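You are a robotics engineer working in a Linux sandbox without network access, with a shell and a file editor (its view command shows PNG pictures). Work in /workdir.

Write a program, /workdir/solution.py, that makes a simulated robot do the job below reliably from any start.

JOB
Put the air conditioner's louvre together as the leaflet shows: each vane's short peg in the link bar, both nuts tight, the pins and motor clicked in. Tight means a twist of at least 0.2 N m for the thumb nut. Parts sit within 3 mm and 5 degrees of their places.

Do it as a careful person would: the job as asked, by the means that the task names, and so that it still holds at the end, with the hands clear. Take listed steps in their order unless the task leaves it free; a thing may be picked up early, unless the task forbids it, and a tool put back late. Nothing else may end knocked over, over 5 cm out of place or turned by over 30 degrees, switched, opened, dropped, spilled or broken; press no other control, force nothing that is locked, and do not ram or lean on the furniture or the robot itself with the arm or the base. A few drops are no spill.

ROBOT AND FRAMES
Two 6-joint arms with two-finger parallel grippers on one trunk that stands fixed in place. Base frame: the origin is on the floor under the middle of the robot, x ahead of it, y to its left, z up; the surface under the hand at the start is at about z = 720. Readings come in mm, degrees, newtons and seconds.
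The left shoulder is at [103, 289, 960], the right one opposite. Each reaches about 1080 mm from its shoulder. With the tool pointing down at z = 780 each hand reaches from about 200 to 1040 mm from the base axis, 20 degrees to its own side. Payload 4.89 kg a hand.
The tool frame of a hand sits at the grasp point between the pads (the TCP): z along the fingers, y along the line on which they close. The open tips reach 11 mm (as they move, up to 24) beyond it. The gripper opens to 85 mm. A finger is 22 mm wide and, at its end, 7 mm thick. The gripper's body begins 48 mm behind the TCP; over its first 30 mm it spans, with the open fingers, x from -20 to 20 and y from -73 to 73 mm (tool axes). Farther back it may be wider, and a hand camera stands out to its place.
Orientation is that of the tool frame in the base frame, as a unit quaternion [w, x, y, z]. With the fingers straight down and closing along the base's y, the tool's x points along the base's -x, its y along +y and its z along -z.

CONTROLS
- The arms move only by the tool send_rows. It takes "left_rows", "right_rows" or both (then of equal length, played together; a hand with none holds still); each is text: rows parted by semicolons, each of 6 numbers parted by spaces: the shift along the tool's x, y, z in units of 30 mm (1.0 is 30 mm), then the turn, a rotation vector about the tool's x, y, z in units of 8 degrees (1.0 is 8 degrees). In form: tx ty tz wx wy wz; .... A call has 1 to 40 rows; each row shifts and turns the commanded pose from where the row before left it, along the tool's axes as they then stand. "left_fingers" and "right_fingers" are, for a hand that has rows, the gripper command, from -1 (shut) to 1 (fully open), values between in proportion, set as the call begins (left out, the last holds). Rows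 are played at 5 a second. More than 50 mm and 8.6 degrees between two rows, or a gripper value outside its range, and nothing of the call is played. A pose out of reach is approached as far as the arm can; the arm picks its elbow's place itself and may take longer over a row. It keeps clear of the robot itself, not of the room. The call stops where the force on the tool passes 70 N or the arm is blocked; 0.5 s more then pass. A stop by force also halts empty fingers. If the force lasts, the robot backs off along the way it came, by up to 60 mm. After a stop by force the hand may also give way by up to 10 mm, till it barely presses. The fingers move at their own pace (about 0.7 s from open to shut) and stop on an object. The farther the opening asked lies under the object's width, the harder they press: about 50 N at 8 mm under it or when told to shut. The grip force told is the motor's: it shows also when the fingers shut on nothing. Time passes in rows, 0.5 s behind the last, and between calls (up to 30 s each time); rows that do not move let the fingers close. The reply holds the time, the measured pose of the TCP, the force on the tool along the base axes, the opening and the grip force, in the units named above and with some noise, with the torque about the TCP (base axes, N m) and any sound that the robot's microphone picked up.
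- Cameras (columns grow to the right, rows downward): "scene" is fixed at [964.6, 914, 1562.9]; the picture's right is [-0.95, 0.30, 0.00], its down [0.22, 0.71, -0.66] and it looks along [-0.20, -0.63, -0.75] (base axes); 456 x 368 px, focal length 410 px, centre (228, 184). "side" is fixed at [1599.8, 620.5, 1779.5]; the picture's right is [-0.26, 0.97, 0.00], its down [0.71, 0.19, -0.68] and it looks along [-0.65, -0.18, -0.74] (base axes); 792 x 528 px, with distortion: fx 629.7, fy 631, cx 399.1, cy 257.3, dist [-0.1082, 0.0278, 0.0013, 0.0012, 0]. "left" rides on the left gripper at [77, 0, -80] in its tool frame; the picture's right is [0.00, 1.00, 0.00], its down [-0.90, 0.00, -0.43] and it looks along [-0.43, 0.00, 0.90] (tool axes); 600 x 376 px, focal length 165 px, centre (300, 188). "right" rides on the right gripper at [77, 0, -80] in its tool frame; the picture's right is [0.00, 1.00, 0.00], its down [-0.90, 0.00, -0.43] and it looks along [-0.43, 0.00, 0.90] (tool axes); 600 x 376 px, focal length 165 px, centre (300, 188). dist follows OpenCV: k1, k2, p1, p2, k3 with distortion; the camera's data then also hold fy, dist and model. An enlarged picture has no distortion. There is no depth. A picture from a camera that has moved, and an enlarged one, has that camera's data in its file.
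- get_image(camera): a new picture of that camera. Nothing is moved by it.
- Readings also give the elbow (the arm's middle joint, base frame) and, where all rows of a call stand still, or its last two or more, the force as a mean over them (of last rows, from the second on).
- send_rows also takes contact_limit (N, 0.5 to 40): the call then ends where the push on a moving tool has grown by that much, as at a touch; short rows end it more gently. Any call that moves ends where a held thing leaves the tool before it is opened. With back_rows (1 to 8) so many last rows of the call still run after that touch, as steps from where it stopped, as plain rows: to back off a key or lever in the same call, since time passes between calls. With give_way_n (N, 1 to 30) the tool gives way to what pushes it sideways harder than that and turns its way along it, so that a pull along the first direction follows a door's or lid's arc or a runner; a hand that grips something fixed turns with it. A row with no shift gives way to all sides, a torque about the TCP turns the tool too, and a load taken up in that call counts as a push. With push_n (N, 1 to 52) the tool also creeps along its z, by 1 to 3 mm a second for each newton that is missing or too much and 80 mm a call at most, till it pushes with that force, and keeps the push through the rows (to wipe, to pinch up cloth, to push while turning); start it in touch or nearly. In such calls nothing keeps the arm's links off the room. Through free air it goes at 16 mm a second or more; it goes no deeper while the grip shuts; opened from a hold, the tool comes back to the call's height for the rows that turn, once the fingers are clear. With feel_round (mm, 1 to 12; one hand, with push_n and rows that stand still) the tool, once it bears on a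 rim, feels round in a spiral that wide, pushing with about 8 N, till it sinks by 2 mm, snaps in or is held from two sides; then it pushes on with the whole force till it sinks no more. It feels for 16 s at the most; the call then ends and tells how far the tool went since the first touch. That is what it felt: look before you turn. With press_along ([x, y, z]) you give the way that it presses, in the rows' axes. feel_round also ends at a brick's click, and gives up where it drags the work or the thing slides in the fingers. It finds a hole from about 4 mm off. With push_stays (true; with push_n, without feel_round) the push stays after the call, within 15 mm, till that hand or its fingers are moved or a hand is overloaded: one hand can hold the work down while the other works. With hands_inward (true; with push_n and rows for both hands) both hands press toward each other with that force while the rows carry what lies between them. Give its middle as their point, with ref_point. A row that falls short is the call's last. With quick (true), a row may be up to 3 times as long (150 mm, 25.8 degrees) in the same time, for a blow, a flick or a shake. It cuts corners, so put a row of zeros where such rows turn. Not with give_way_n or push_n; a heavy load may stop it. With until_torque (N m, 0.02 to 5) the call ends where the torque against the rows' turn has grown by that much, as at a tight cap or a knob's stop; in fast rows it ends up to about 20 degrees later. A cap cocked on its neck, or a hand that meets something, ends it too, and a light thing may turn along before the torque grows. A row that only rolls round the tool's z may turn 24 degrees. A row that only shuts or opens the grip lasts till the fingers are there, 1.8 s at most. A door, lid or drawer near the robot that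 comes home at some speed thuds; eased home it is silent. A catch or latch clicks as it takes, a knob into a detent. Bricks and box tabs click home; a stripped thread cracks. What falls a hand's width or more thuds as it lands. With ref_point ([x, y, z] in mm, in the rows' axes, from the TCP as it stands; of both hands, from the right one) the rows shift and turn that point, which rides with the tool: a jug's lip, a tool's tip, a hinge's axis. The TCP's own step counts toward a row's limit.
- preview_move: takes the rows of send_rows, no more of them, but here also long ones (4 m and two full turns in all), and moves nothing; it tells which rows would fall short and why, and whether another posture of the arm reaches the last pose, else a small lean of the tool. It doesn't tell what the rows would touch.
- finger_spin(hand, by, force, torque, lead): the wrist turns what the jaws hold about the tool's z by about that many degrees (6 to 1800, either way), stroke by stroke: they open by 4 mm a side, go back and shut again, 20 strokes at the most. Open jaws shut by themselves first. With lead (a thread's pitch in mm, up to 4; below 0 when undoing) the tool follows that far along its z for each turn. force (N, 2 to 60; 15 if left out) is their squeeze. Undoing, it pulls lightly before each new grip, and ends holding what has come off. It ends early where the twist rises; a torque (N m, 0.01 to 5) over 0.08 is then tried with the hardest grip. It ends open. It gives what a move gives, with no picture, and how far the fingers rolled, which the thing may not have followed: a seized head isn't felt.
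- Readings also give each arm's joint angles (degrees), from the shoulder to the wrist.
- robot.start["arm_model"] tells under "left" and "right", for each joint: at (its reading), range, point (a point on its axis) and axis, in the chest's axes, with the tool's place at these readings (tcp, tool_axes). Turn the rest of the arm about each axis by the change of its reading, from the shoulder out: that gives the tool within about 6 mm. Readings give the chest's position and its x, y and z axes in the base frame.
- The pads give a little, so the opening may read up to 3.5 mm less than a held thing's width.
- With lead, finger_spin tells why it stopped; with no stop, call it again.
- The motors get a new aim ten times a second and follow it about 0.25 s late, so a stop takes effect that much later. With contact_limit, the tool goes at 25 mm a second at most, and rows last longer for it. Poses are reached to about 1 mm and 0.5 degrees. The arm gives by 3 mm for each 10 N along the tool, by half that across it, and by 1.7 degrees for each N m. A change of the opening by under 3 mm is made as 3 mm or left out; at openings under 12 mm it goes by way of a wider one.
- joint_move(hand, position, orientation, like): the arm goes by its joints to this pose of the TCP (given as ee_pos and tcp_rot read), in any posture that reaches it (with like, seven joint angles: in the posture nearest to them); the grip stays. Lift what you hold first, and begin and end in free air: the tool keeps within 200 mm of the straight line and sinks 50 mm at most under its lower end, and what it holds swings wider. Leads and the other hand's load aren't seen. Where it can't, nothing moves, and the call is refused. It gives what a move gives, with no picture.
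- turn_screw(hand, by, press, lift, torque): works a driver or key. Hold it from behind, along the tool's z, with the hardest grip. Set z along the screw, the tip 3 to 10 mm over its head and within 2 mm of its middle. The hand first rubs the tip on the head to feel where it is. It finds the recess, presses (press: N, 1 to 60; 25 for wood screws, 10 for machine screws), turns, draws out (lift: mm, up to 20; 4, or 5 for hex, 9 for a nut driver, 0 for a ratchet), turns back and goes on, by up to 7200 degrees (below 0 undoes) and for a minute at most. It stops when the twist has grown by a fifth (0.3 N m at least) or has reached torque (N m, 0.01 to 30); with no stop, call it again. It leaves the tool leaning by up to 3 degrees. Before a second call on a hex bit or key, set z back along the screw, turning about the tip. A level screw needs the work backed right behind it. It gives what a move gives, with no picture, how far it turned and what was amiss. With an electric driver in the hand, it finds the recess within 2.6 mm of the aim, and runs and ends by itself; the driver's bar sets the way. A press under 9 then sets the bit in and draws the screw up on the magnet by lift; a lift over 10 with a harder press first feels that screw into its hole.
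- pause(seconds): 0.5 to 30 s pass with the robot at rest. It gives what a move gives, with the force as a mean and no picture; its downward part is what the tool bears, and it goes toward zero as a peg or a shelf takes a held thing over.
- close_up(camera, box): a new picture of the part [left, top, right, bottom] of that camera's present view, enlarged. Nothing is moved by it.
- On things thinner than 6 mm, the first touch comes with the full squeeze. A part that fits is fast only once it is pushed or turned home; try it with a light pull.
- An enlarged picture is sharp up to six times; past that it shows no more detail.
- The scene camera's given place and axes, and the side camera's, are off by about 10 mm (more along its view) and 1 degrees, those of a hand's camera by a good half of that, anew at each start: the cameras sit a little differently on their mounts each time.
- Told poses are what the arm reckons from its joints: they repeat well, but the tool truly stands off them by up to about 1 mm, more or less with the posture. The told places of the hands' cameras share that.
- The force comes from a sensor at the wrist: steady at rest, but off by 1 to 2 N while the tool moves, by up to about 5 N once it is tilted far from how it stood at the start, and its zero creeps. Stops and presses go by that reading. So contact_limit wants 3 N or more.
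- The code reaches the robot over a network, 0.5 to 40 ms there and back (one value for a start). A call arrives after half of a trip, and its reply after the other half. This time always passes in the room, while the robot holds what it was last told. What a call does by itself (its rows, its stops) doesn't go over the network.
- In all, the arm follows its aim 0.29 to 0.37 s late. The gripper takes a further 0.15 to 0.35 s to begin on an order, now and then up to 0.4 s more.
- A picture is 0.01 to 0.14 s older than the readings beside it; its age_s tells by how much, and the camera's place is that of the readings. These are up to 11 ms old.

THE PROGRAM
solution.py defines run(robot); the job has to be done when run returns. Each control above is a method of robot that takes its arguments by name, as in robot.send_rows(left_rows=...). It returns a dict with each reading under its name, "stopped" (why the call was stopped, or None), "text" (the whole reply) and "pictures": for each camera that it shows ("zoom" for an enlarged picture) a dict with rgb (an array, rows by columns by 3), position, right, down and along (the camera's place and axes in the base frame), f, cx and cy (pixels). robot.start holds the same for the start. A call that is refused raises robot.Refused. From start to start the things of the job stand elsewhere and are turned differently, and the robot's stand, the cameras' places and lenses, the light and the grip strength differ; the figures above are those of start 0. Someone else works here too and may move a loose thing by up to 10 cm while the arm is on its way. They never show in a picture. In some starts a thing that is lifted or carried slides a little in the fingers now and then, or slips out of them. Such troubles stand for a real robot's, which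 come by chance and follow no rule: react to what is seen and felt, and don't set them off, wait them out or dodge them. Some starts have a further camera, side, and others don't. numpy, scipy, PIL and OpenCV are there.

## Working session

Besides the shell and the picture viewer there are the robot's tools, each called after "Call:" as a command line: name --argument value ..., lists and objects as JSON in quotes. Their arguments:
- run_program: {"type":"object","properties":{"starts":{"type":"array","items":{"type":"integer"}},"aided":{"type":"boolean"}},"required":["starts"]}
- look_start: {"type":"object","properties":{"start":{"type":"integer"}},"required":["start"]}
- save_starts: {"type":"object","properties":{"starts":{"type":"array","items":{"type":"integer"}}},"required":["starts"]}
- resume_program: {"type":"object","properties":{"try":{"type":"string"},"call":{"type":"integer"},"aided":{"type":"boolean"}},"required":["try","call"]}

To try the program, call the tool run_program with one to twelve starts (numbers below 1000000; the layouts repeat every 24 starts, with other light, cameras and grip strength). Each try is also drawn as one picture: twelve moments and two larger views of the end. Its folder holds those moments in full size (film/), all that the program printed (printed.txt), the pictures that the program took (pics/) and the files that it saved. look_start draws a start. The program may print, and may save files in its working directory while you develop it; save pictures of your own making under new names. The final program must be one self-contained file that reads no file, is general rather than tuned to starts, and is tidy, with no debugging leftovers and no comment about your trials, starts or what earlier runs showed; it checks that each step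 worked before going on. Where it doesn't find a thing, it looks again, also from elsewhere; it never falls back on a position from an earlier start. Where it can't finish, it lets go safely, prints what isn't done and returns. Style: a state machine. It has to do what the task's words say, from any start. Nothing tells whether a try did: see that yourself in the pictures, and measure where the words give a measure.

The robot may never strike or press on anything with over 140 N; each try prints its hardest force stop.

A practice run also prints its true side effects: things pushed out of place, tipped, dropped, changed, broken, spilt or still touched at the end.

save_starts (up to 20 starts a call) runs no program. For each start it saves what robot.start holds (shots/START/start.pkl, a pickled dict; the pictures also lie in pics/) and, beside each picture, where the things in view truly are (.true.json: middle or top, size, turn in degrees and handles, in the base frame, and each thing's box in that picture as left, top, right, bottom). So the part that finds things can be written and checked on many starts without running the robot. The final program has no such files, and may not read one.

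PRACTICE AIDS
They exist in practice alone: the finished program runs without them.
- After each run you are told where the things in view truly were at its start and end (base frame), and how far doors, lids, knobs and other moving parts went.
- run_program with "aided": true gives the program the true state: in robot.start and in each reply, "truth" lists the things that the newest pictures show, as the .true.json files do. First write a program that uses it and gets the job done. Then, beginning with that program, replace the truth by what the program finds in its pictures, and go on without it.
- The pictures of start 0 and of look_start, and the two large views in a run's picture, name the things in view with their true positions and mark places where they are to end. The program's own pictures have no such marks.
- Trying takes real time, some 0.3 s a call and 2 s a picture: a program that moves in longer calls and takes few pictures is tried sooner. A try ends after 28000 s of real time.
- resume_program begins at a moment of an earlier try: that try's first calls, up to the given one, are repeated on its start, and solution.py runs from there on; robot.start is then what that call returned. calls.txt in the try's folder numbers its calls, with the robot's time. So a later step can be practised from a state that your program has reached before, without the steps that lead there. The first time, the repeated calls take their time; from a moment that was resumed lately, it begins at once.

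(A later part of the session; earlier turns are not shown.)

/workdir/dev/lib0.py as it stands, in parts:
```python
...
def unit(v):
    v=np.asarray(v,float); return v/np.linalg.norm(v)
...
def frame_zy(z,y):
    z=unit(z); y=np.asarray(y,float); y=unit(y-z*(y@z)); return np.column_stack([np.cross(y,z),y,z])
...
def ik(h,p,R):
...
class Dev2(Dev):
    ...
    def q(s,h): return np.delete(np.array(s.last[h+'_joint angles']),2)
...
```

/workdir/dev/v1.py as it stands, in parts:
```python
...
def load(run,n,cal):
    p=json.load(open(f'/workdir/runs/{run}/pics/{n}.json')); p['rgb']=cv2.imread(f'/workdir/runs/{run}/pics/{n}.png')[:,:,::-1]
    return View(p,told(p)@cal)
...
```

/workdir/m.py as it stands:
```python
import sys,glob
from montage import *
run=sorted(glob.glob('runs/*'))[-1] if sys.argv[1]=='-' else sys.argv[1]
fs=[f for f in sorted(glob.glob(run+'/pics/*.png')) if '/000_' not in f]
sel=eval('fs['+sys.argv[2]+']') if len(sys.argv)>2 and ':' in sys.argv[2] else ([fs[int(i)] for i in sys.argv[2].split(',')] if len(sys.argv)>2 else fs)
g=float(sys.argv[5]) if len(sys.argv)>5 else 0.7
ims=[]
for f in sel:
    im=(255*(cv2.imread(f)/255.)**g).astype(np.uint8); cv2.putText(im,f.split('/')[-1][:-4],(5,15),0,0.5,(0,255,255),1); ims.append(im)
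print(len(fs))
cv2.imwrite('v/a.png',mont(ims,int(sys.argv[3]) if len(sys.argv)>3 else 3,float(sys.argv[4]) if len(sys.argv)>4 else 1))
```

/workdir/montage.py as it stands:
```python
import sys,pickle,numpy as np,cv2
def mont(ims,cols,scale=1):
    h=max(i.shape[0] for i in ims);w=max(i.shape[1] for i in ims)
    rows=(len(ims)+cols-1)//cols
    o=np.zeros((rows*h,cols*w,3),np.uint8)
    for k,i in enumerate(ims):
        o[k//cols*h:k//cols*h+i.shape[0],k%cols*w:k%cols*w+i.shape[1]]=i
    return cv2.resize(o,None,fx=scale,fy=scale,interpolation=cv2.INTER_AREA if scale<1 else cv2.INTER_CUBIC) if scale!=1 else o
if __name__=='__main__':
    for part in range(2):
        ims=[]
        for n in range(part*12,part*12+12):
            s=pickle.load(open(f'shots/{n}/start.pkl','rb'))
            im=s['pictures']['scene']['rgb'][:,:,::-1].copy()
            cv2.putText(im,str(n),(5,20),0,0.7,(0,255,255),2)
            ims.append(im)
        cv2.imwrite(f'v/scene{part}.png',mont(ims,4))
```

View /workdir/start0/pics/000_scene.png

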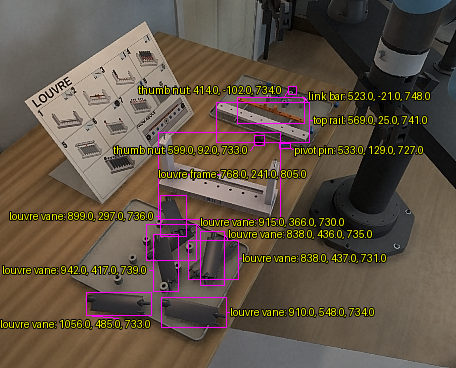

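View /workdir/start0/pics/000_side.png

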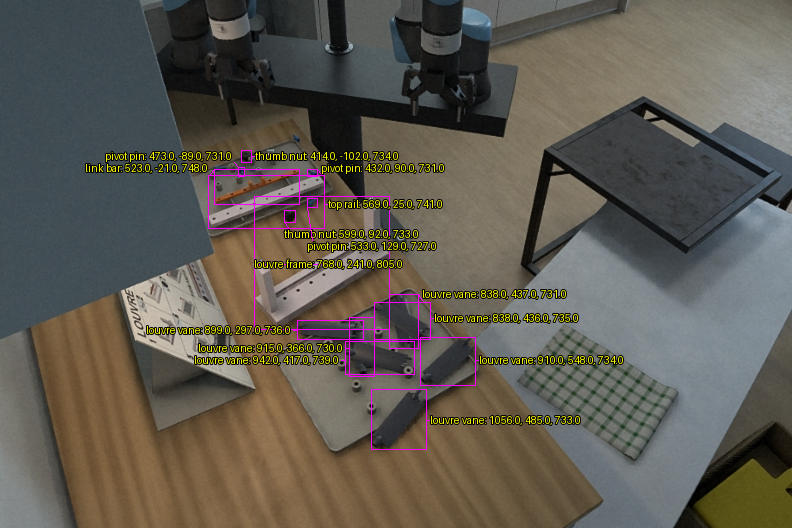

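```bash
cd /workdir; ls runs/005_start0/pics | head -80; cat dev/v1.py dev/v2.py; python3 m.py runs/005_start0 14:24 3 0.8; cat shots/0/pics/*scene.true.json | head -60
```

```text
000_left.json
000_left.png
000_right.json
000_right.png
000_scene.json
000_scene.png
000_side.json
000_side.png
005_zoom.json
005_zoom.png
007_zoom.json
007_zoom.png
009_zoom.json
009_zoom.png
010_zoom.json
010_zoom.png
011_zoom.json
011_zoom.png
015_zoom.json
015_zoom.png
016_zoom.json
016_zoom.png
017_zoom.json
017_zoom.png
019_zoom.json
019_zoom.png
022_zoom.json
022_zoom.png
024_zoom.json
024_zoom.png
exec(open('/workdir/dev/base.py').read())
import json
calL=Pose().nudged(np.r_[-0.57,4.88,2.85,np.radians([0.12,0.48,-0.56])])
def load(run,n,cal):
    p=json.load(open(f'/workdir/runs/{run}/pics/{n}.json')); p['rgb']=cv2.imread(f'/workdir/runs/{run}/pics/{n}.png')[:,:,::-1]
    return View(p,told(p)@cal)
v=load('005_start0','005_zoom',calL)
for px,z in (((279,65),738),((298,298),731),((310,78),738),((257,100),735),((322,92),735)):
    print(v.on_level(px,z))
exec(open('/workdir/dev/base.py').read())
D=pickle.load(open('/workdir/runs/008_start0/vane0.pkl','rb'))
CAM=Pose([76.7,0,-79.7],Rotation.from_rotvec([-19.95,-19.95,88.38],degrees=True).as_matrix())
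cal=dict(left=Pose().nudged(np.r_[-0.27,4.78,2.54,np.radians([0.25,0.41,-0.18])]),right=Pose().nudged(np.r_[-0.69,0.41,6.46,np.radians([-0.25,0.67,0.33])]))
def make(p):
    s=Shape()
    s.lathe([(-p['pl'],p['pt']),(-p['pl']+p['pc'],p['pr']),(0,p['pr'])],1.53)
    s.lathe([(0,p['hr']),(p['h1'],p['hr']),(p['h2'],p['hc'])],1.53)
    s.ring([0,0,0],p['hr'],-1)
    s.ring([0,0,-p['pl']],p['pt'],-1,8)
    s.lathe([(p['t2'],p['tc']),(p['t1'],p['tr']),(p['top'],p['tr'])],1.53)
    s.ring([0,0,p['top']],p['tr'],1); s.ring([0,0,p['top']],p['bore'],1,12,hole=False) if 0 else None
    at=(p['sx'],p['sy'])
    s.lathe([(-p['sl'],p['st']),(-p['sl']+p['sc'],p['sr']),(p['b0'],p['sr'])],1.53,at)
    s.ring([*at,-p['sl']],p['st'],-1,8)
    A=np.array([p['ax'],p['ay'],0]);B=np.array([p['bx'],p['by'],0])
    for P,g in((A,1),(B,-1)):
        s.line(P+EZ*p['b0'],P+EZ*p['b1'],EX,-EX,4.03)
        for z in(p['b0'],p['b1']):
            s.line(P+EZ*z,P+EZ*z+[-1.0*np.sign(P[0])*0,-g*(2 if g>0 and z<50 else 8),0],EX,-EX,1.53)
    s.solid([-1,-14,3],[1,20,108])
    return dict(v=s)
par=dict(pl=14,pt=1.7,pc=2.3,pr=3,hr=7,h1=2,h2=11,hc=2,t2=104,tc=2,t1=113,tr=7,top=124,bore=3,sx=0,sy=18,sl=9,st=1.2,sc=1.5,sr=2,b0=1,b1=113,ax=0,ay=22,bx=0,by=-16.5)
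obs=[]
for d in D:
    t=Pose(*d['pose']['left']).inverse()@told(d['pic']); obs.append((View(d['pic'],t@cal[d['h']]),d['h'],t,['v']))
# hand-picked start
from scipy.optimize import least_squares
pts=[(0,[0,0,-14],(281,32)),(0,[0,18,-9],(345,67)),(1,[0,0,124],(277,216)),(3,[0,0,124],(32,174)),(3,[0,0,-14],(556,144)),(3,[0,18,-9],(535,168)),(5,[0,18,-9],(235,196)),(5,[0,0,-14],(321,180))]
P0=Pose([55,-3,16],axes_from(-EX,EY))
r=least_squares(lambda x:np.concatenate([obs[i][0].project(P0.nudged(x)(X))-uv for i,X,uv in pts]),np.zeros(6)); print(r.fun)
poses=dict(v=P0.nudged(r.x))
par=joint_fit(make,par,['ax','bx','ay','by','b0','b1','top','pl','sl'],poses,obs,cal,[3,3,2,2,2,1.5,1.5,1,1,1],fitcal=False,perview=4)
par=joint_fit(make,par,[k for k in par if k not in('bore','sx')],poses,obs,cal,[2,1.5,1,1,1,1,.7,.7,.7,.5,.5,.5,.5],fitcal=False,perview=4)
S=make(par)
cv2.imwrite('/workdir/v/a.png',mont([draw(obs[i][0],[(S['v'],poses['v'])],1.5) for i in (0,1,3,4,5,7)],2))
11
{"time_s": 0.0, "things": [{"name": "louvre frame", "centre": [768.0, 241.0, 805.0], "size": [300.0, 84.0, 170.0], "yaw": 145.0, "tilt": 0, "foot_top_z": [720.0, 890.0], "box": [158, 132, 280, 219]}, {"name": "link bar", "centre": [523.0, -21.0, 748.0], "size": [226.0, 12.0, 24.0], "yaw": -45.0, "tilt": 0, "foot_top_z": [736.0, 760.0], "box": [237, 97, 304, 123]}, {"name": "louvre vane", "centre": [838.0, 436.0, 735.0], "size": [15.0, 39.0, 138.0], "yaw": -64.0, "tilt": 93, "foot_top_z": [723.0, 747.0], "box": [200, 231, 224, 285]}, {"name": "louvre vane", "centre": [942.0, 417.0, 739.0], "size": [15.0, 39.0, 138.0], "yaw": 13.0, "tilt": 84, "foot_top_z": [716.0, 762.0], "box": [153, 234, 178, 291]}, {"name": "louvre vane", "centre": [1056.0, 485.0, 733.0], "size": [15.0, 39.0, 138.0], "yaw": -134.0, "tilt": 96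, "foot_top_z": [714.0, 752.0], "box": [86, 292, 151, 315]}, {"name": "louvre vane", "centre": [915.0, 366.0, 730.0], "size": [15.0, 39.0, 138.0], "yaw": -64.0, "tilt": 90, "foot_top_z": [719.0, 742.0], "box": [146, 224, 196, 260]}, {"name": "louvre vane", "centre": [838.0, 437.0, 731.0], "size": [15.0, 39.0, 138.0], "yaw": 116.0, "tilt": 90, "foot_top_z": [722.0, 740.0], "box": [188, 240, 238, 279]}, {"name": "louvre vane", "centre": [899.0, 297.0, 736.0], "size": [15.0, 39.0, 138.0], "yaw": 58.0, "tilt": 97, "foot_top_z": [719.0, 753.0], "box": [160, 195, 186, 236]}, {"name": "louvre vane", "centre": [910.0, 548.0, 734.0], "size": [15.0, 39.0, 138.0], "yaw": -138.0, "tilt": 93, "foot_top_z": [720.0, 748.0], "box": [161, 297, 226, 327]}, {"name": "top rail", "centre": [569.0, 25.0, 741.0], "size": [296.0, 34.0, 10.0], "yaw": -45.0, "tilt": 0, "foot_top_z": [736.0, 746.0], "box": [216, 102, 309, 142]}, {"name": "thumb nut", "centre": [414.0, -102.0, 734.0], "size": [27.0, 26.0, 20.0], "yaw": 153.0, "tilt": 0, "foot_top_z": [724.0, 744.0], "box": [288, 86, 296, 94]}, {"name": "thumb nut", "centre": [599.0, 92.0, 733.0], "size": [27.0, 26.0, 20.0], "yaw": 147.0, "tilt": 90, "foot_top_z": [716.0, 750.0], "box": [254, 135, 264, 145]}, {"name": "pivot pin", "centre": [432.0, 90.0, 731.0], "size": [14.0, 14.0, 31.0], "yaw": -28.0, "tilt": 90, "foot_top_z": [723.0, 739.0]}, {"name": "pivot pin", "centre": [473.0, -89.0, 731.0], "size": [14.0, 14.0, 31.0], "yaw": -58.0, "tilt": 90, "foot_top_z": [723.0, 739.0]}, {"name": "pivot pin", "centre": [533.0, 129.0, 727.0], "size": [14.0, 14.0, 31.0], "yaw": 68.0, "tilt": 90, "foot_top_z": [717.0, 737.0], "box": [279, 143, 290, 148]}, {"name": "pivot pin", "centre": [457.0, -58.0, 731.0], "size": [14.0, 14.0, 31.0], "yaw": 26.0, "tilt":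 90, "foot_top_z": [723.0, 739.0]}]}Traceback (most recent call last):
  File "/workdir/m.py", line 11, in <module>
    cv2.imwrite('v/a.png',mont(ims,int(sys.argv[3]) if len(sys.argv)>3 else 3,float(sys.argv[4]) if len(sys.argv)>4 else 1))
                          ~~~~^^^^^^^^^^^^^^^^^^^^^^^^^^^^^^^^^^^^^^^^^^^^^^^^^^^^^^^^^^^^^^^^^^^^^^^^^^^^^^^^^^^^^^^^^^^^^
  File "/workdir/montage.py", line 3, in mont
    h=max(i.shape[0] for i in ims);w=max(i.shape[1] for i in ims)
ValueError: max() iterable argument is empty
```

```bash
cd /workdir; python3 m.py runs/005_start0 0:11 3 1 0.7
```

```text
11
```

View /workdir/v/a.png

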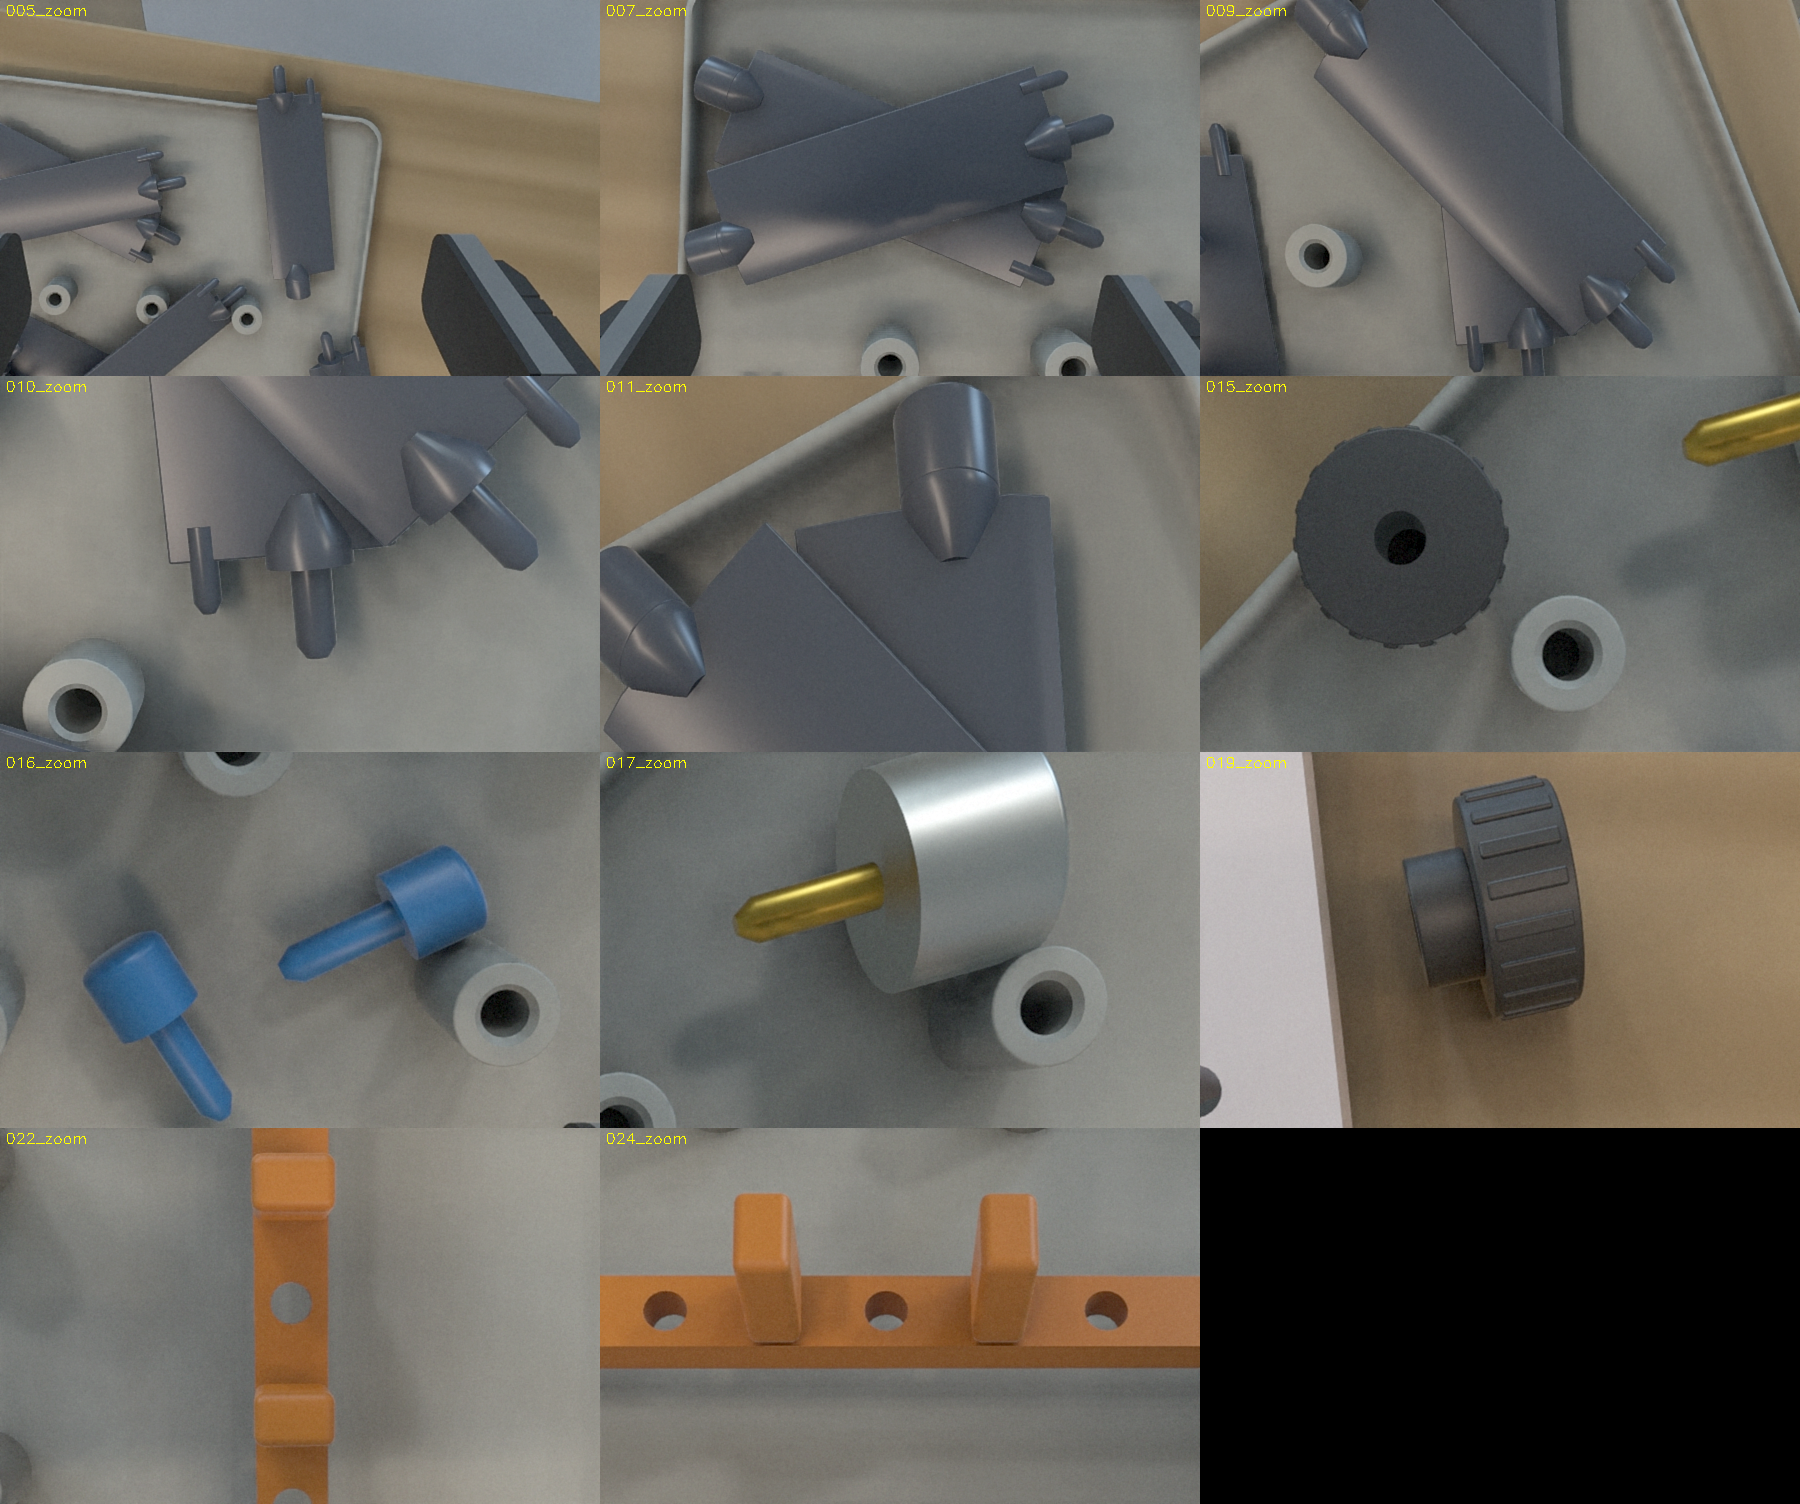

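```bash
cd /workdir; python3 -c "
from montage import *
import glob
ims=[]
for n in range(24):
    im=cv2.imread(f'shots/{n}/pics/000_scene.png'); im=(255*(im/255.)**0.8).astype(np.uint8); cv2.putText(im,str(n),(5,20),0,0.7,(0,255,255),2); ims.append(im)
print([i.shape for i in ims])
cv2.imwrite('v/a.png',mont(ims[:12],4,1)); cv2.imwrite('v/b.png',mont(ims[12:],4,1))
"; cat montage.py; ls shots/0/pics
```

```text
[(368, 456, 3), (368, 456, 3), (368, 456, 3), (368, 456, 3), (368, 456, 3), (368, 456, 3), (368, 456, 3), (368, 456, 3), (368, 456, 3), (368, 456, 3), (368, 456, 3), (368, 456, 3), (368, 456, 3), (368, 456, 3), (368, 456, 3), (368, 456, 3), (368, 456, 3), (368, 456, 3), (368, 456, 3), (368, 456, 3), (368, 456, 3), (368, 456, 3), (368, 456, 3), (368, 456, 3)]
import sys,pickle,numpy as np,cv2
def mont(ims,cols,scale=1):
    h=max(i.shape[0] for i in ims);w=max(i.shape[1] for i in ims)
    rows=(len(ims)+cols-1)//cols
    o=np.zeros((rows*h,cols*w,3),np.uint8)
    for k,i in enumerate(ims):
        o[k//cols*h:k//cols*h+i.shape[0],k%cols*w:k%cols*w+i.shape[1]]=i
    return cv2.resize(o,None,fx=scale,fy=scale,interpolation=cv2.INTER_AREA if scale<1 else cv2.INTER_CUBIC) if scale!=1 else o
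if __name__=='__main__':
    for part in range(2):
        ims=[]
        for n in range(part*12,part*12+12):
            s=pickle.load(open(f'shots/{n}/start.pkl','rb'))
            im=s['pictures']['scene']['rgb'][:,:,::-1].copy()
            cv2.putText(im,str(n),(5,20),0,0.7,(0,255,255),2)
            ims.append(im)
        cv2.imwrite(f'v/scene{part}.png',mont(ims,4))
000_left.json
000_left.png
000_left.true.json
000_right.json
000_right.png
000_right.true.json
000_scene.json
000_scene.png
000_scene.true.json
000_side.json
000_side.png
000_side.true.json
```

View /workdir/v/a.png

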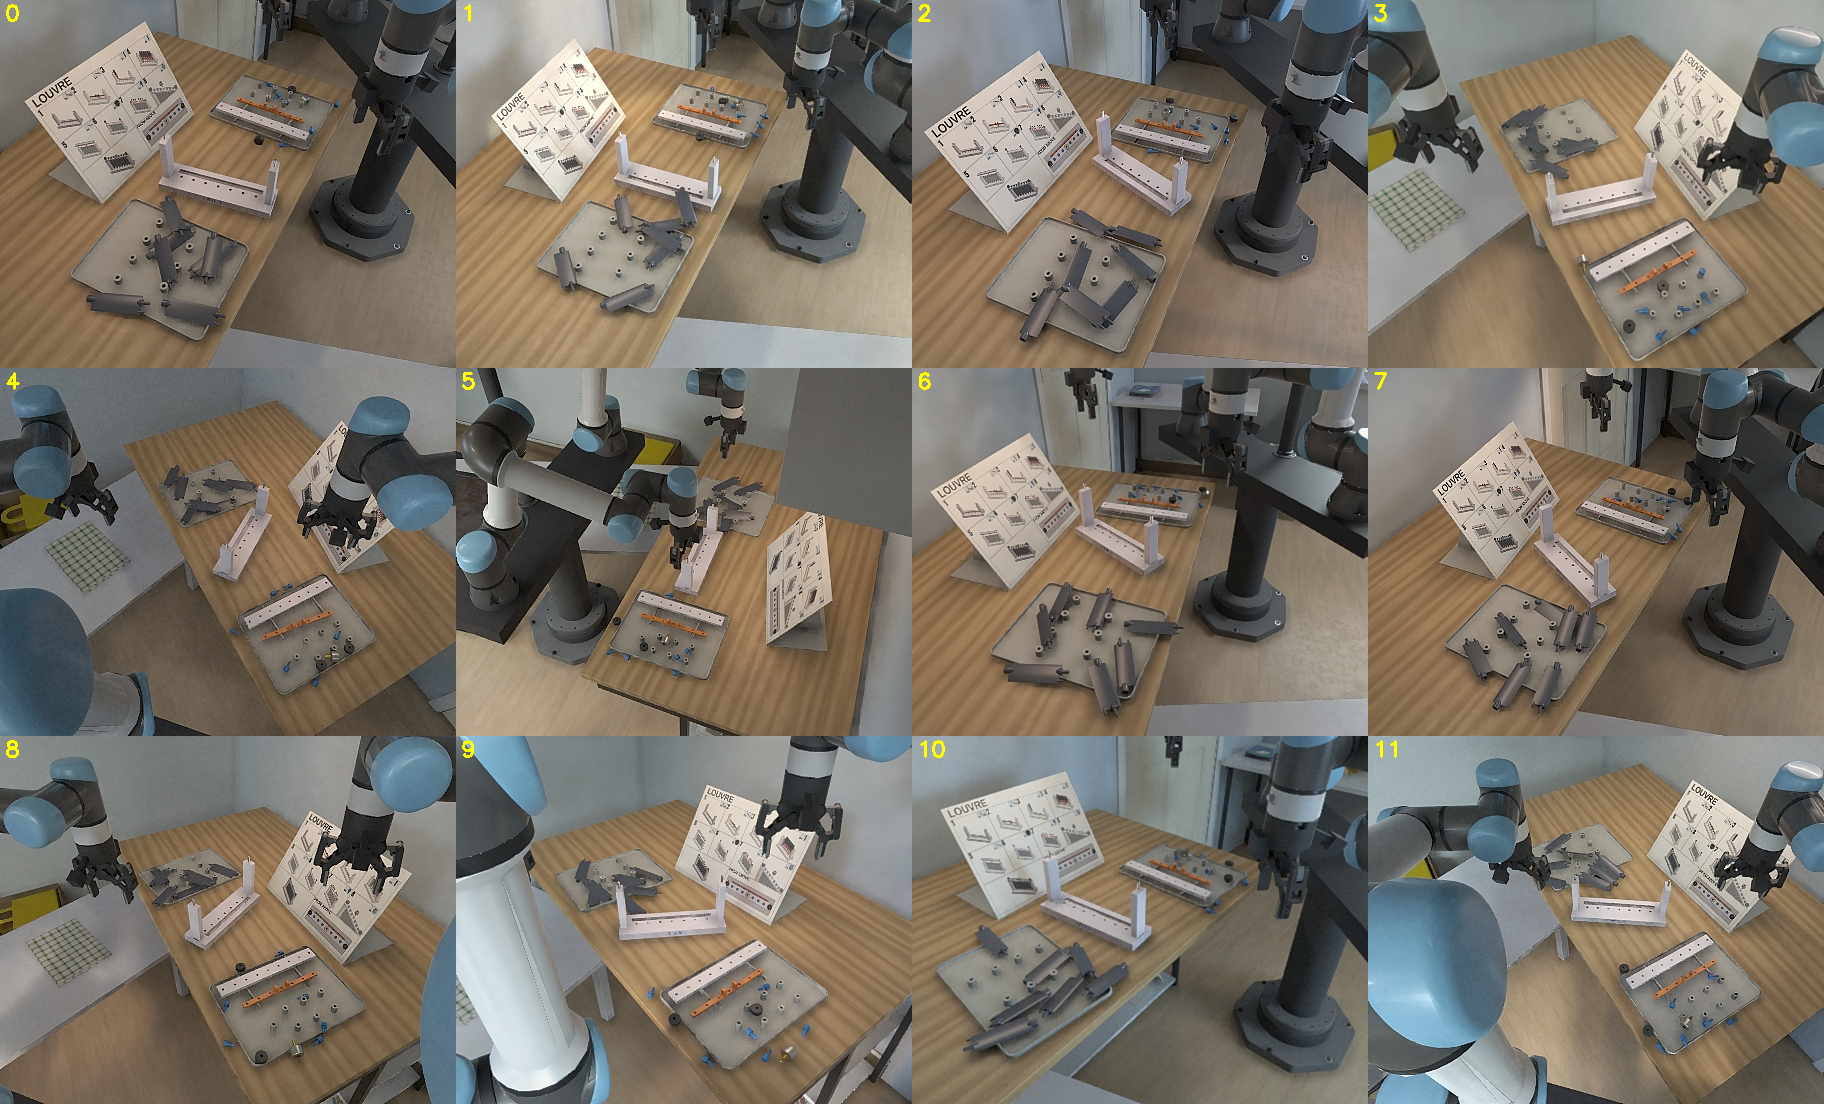

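View /workdir/v/b.png

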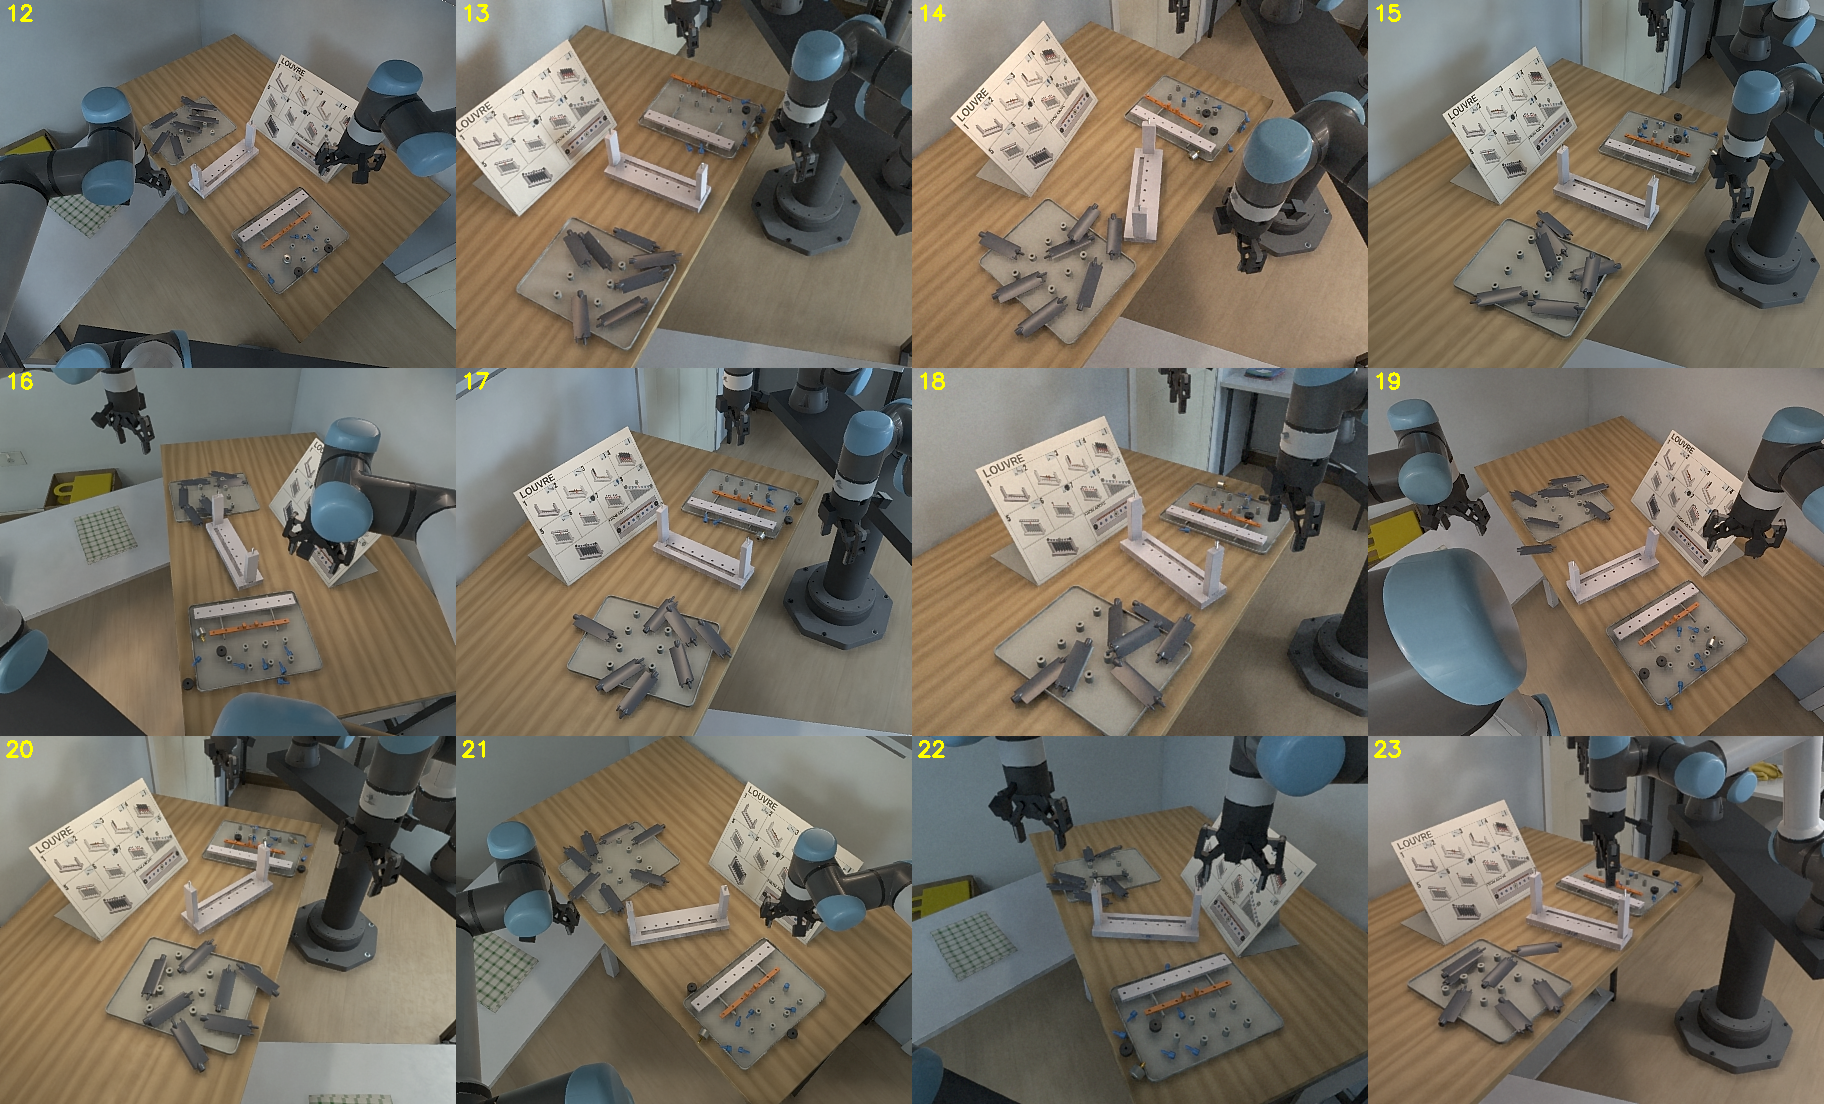

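```bash
cd /workdir; cat > dev/r1.py <<'E'
exec(open('/workdir/dev/lib0.py').read())
import json,glob
def things(n):
    best=[]
    for f in glob.glob(f'/workdir/shots/{n}/pics/*.true.json'):
        t=json.load(open(f))['things']
        if len(t)>len(best): best=t
    return best
def ok(h,p,R): return any(q[4]>10 and abs(q[0])<120 and q[2]>12 for q in ik(h,p,R))
if __name__=='__main__':
  for n in range(24):
    T=things(n); f=T[0]; c=np.array(f['centre'][:2]); u=np.array([np.cos(np.radians(f['yaw'])),np.sin(np.radians(f['yaw']))])
    dl=[np.linalg.norm(c+s*137*u-[60,420]) for s in(1,-1)]; dr=[np.linalg.norm(c+s*137*u-[60,-420]) for s in(1,-1)]
    out=[]
    for t in T:
        if t['name']=='louvre vane':
            c=np.array(t['centre']); a=np.array([np.cos(np.radians(t['yaw'])),np.sin(np.radians(t['yaw'])),0])
            rad=unit(np.r_[c[:2]-[60,420],0])
            a=a*np.sign(a@rad); best=None
            for lean in range(0,66,5):
                for roll in(0,):
                    y=np.cross([0,0,1],a); z=a*np.sin(np.radians(lean))-np.array([0,0,1])*np.cos(np.radians(lean))
                    p=c-a*35; p[2]=727; p=p-z*22
                    if ok('left',p,frame_zy(z,-y)) and best is None: best=lean
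            out.append('%d/%d:%s'%(np.linalg.norm(c[:2]-[60,420]),np.degrees(np.arccos(a@rad)),best))
    print(n,'L',np.round(dl),'R',np.round(dr),' '.join(o for o in out if not o.endswith(':0')))
E
python3 dev/r1.py
```

```text
0 L [604. 860.] R [ 950. 1006.] 882/13:None 998/42:20
1 L [849. 609.] R [981. 963.] 1036/43:40
2 L [794. 596.] R [824. 908.] 976/42:10
3 L [669. 895.] R [903. 883.] 1005/38:20 974/42:10
4 L [856. 585.] R [1028.  859.] 962/5:5
5 L [624. 790.] R [790. 630.] 
6 L [644. 812.] R [940. 828.] 959/6:5 1011/38:20
7 L [684. 842.] R [1014.  913.] 958/37:5 1022/43:30
8 L [688. 962.] R [ 888. 1044.] 979/12:10 1050/7:25
9 L [775. 646.] R [ 889. 1027.] 
10 L [634. 886.] R [943. 988.] 983/44:15
11 L [762. 637.] R [843. 995.] 885/4:None
12 L [612. 862.] R [953. 998.] 1030/44:35 1014/74:None
13 L [576. 826.] R [891. 908.] 948/39:5
14 L [676. 671.] R [ 797. 1037.] 979/39:10 1034/44:35
15 L [590. 845.] R [920. 964.] 1001/29:15
16 L [759. 697.] R [1034.  770.] 982/47:15 1012/46:30
17 L [826. 592.] R [895. 909.] 1020/32:20 965/44:10 980/48:15
18 L [703. 914.] R [935. 901.] 1053/9:None 997/22:15
19 L [766. 534.] R [893. 919.] 962/10:None 1037/39:35 1005/43:20
20 L [597. 823.] R [ 775. 1016.] 952/63:10 954/37:5 961/32:5
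21 L [644. 796.] R [983. 862.] 972/38:10 1022/38:25 1034/40:30
22 L [803. 637.] R [839. 951.] 1025/42:30 977/39:10
23 L [537. 796.] R [874. 909.] 963/38:5 958/29:5
```

```bash
cd /workdir; cat dev/cal3.py | head -40; python3 m.py runs/006_start0 0:30:3 3 1 0.8; python3 - <<'E'
import pickle,json,glob
for n in range(24):
    s=pickle.load(open(f'/workdir/shots/{n}/start.pkl','rb'))
    t=json.load(open(f'/workdir/shots/{n}/pics/000_scene.true.json'))['things']
    print(n,s['chest position'],t[0]['foot_top_z'],s['left_ee_pos'],s['right_ee_pos'],[(x['name'][0:5],x['centre']) for x in t if x['name'] in('top rail',)])
print(s.keys())
E
```

```text
exec(open('/workdir/dev/base.py').read())
D=pickle.load(open('/workdir/runs/007_start0/grip0.pkl','rb'))
cal=dict(left=Pose().nudged(np.r_[-0.57,4.88,2.85,np.radians([0.12,0.48,-0.56])]),right=Pose().nudged(np.r_[-0.69,0.34,6.52,np.radians([-0.37,0.67,0.28])]))
def pads(p,w,tip):
    s=Shape(); X=p['X']; base=tip-p['len']
    for g in(-1,1):
        yi=g*(w/2+p['gap']); yo=g*(w/2+p['T']); ym=g*(w/2+p['skin'])
        s.solid([-X,min(yi,yo),base],[X,max(yi,yo),tip-3]); s.solid([-X+3,min(yi,yo),base],[X-3,max(yi,yo),tip])
        for k in(-1,1):
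            s.line([k*X,yi,base+1],[k*X,yi,tip-p['r']],k*EX,-g*EY,2.03)
            s.line([k*X,yo,base+1],[k*X,yo,tip-p['r']],k*EX,g*EY,2.03)
        s.line([-X+4,yi,tip],[X-4,yi,tip],EZ,-g*EY,2.03)
        s.line([X,yi,base],[X,yo,base],EX,EX,1.03)
        s.line([-X+1,yi,base],[X-1,yi,base],-EZ,-g*EY,2.03)
    return s
def make(p): return {k:pads(p,w+p['w'+k],p['tip'+k]) for k,w in (('85',85.2),('39',38.8),('14',13.6),('0',0.))}
par=dict(X=11,len=37.5,gap=0,T=7,skin=1,r=5,tip85=11,tip39=23,tip14=24.5,tip0=24,w85=0,w39=0,w14=0,w0=0)
obs=[];poses={}
def tool(d,h): 
    return Pose(*d['pose'][h])
CAM=Pose([77,0,-80],np.array([[0,1,0],[-0.9027,0,-0.4302],[-0.4302,0,0.9027]]).T)
for i,d in enumerate(D):
    t=told(d['pic']); print(i,d['h'],d['tag'],d['w'],(tool(d,d['h']).inverse()@t).p,Rotation.from_matrix((tool(d,d['h']).inverse()@t).R).as_rotvec(degrees=True))
print(Rotation.from_matrix(CAM.R).as_rotvec(degrees=True))
S=make(par); ims=[]
for i in (0,1,3,4,7,9,11,6,8):
    d=D[i]; h=d['h']; t=told(d['pic']); k=str(min((85,39,14,0),key=lambda w:abs(w-d['w']['left'])))
    v=View(d['pic'],t@cal[h]); ims.append(draw(v,[(S[k],tool(d,h if d['tag']=='own' else 'left'))],1))
cv2.imwrite('/workdir/v/a.png',mont(ims,3))
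35
0 [0.1, -0.1, 960.1] [720.0, 890.0] [519.1, 428.0, 1030.2] [560.6, 11.9, 1032.0] [('top r', [569.0, 25.0, 741.0])]
1 [-0.1, -0.1, 960.0] [720.0, 890.0] [458.8, 382.5, 1003.3] [560.3, 21.7, 1047.0] [('top r', [569.0, 25.0, 741.0])]
2 [-0.2, -0.1, 960.2] [720.0, 890.0] [557.1, 511.9, 1031.2] [559.9, -22.0, 1036.4] [('top r', [569.0, 25.0, 741.0])]
3 [-0.2, -0.2, 959.9] [720.0, 890.0] [544.1, 349.2, 1044.2] [659.3, -181.0, 1023.1] [('top r', [640.0, -46.0, 741.0])]
4 [0.1, 0.0, 959.8] [720.0, 890.0] [491.1, 532.1, 1038.5] [560.5, -4.9, 1076.0] [('top r', [569.0, 25.0, 741.0])]
5 [-0.0, 0.1, 960.1] [720.0, 890.0] [609.9, 328.4, 995.2] [644.9, -229.6, 1015.5] [('top r', [635.0, -230.0, 741.0])]
6 [0.1, -0.1, 960.0] [720.0, 890.0] [549.5, 354.7, 999.3] [667.3, -167.1, 1034.4] [('top r', [569.0, 25.0, 741.0])]
7 [0.0, -0.2, 960.0] [720.0, 890.0] [537.3, 441.0, 1055.4] [616.8, -95.1, 1019.8] [('top r', [572.0, 30.0, 741.0])]
8 [-0.0, -0.1, 959.9] [720.0, 890.0] [556.4, 324.2, 983.4] [611.8, -193.3, 1081.6] [('top r', [640.0, -46.0, 741.0])]
9 [-0.1, 0.1, 960.1] [720.0, 890.0] [519.6, 563.1, 999.7] [559.3, -20.5, 1088.5] [('top r', [569.0, 95.0, 741.0])]
10 [-0.1, 0.0, 960.2] [720.0, 890.0] [478.4, 529.0, 989.4] [556.1, -68.1, 1064.2] [('top r', [569.0, 25.0, 741.0])]
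11 [-0.0, -0.1, 960.0] [720.0, 890.0] [549.8, 434.0, 984.0] [641.3, -84.6, 1003.5] [('top r', [569.0, 25.0, 741.0])]
12 [0.2, 0.2, 960.0] [720.0, 890.0] [459.4, 398.6, 1041.1] [554.4, -83.0, 1072.3] [('top r', [584.0, 37.0, 741.0])]
13 [-0.1, -0.0, 960.1] [720.0, 890.0] [502.4, 469.8, 1084.3] [558.7, -42.7, 1014.0] [('top r', [569.0, 25.0, 741.0])]
14 [0.2, -0.1, 960.0] [720.0, 890.0] [577.2, 548.3, 1001.0] [557.0, -60.0, 1064.3] [('top r', [569.0, 25.0, 741.0])]
15 [-0.1, 0.1, 960.0] [720.0, 890.0] [536.9, 505.4, 996.5] [558.5, -48.4, 1081.5] [('top r', [575.0, 56.0, 741.0])]
16 [0.2, 0.1, 959.8] [720.0, 890.0] [635.9, 445.7, 1085.4] [599.0, -109.0, 1022.2] [('top r', [569.0, 25.0, 741.0])]
17 [-0.0, -0.0, 959.9] [720.0, 890.0] [545.3, 517.2, 1051.9] [561.3, -6.8, 1016.9] [('top r', [569.0, 25.0, 741.0])]
18 [-0.1, 0.1, 959.9] [720.0, 890.0] [663.0, 346.3, 986.4] [698.8, -236.8, 1018.9] [('top r', [633.0, -39.0, 741.0])]
19 [0.1, 0.1, 959.9] [720.0, 890.0] [524.4, 577.2, 1034.2] [559.1, -38.1, 1069.1] [('top r', [569.0, 77.0, 741.0])]
20 [-0.1, 0.1, 959.9] [720.0, 890.0] [617.3, 521.3, 1056.0] [629.9, -49.6, 997.2] [('top r', [569.0, 25.0, 741.0])]
21 [0.0, 0.1, 960.0] [720.0, 890.0] [487.4, 459.1, 1071.4] [587.2, -81.4, 996.7] [('top r', [569.0, 25.0, 741.0])]
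22 [-0.0, -0.1, 960.1] [720.0, 890.0] [522.3, 316.3, 1074.6] [556.7, -63.4, 1054.0] [('top r', [569.0, 25.0, 741.0])]
23 [0.2, -0.0, 959.8] [720.0, 890.0] [670.1, 437.7, 1022.4] [608.0, -108.3, 1072.5] [('top r', [582.0, 27.0, 741.0])]
dict_keys(['stopped', 'text', 'clock', 'left_ee_pos', 'left_tcp_rot', 'left_ft_force', 'left_wrist_torque', 'left_grip_width', 'left_gripper_force', 'left_joint angles', 'left_elbow', 'right_ee_pos', 'right_tcp_rot', 'right_ft_force', 'right_wrist_torque', 'right_grip_width', 'right_gripper_force', 'right_joint angles', 'right_elbow', 'chest position', 'chest axes', 'pictures', 'arm_model'])
```

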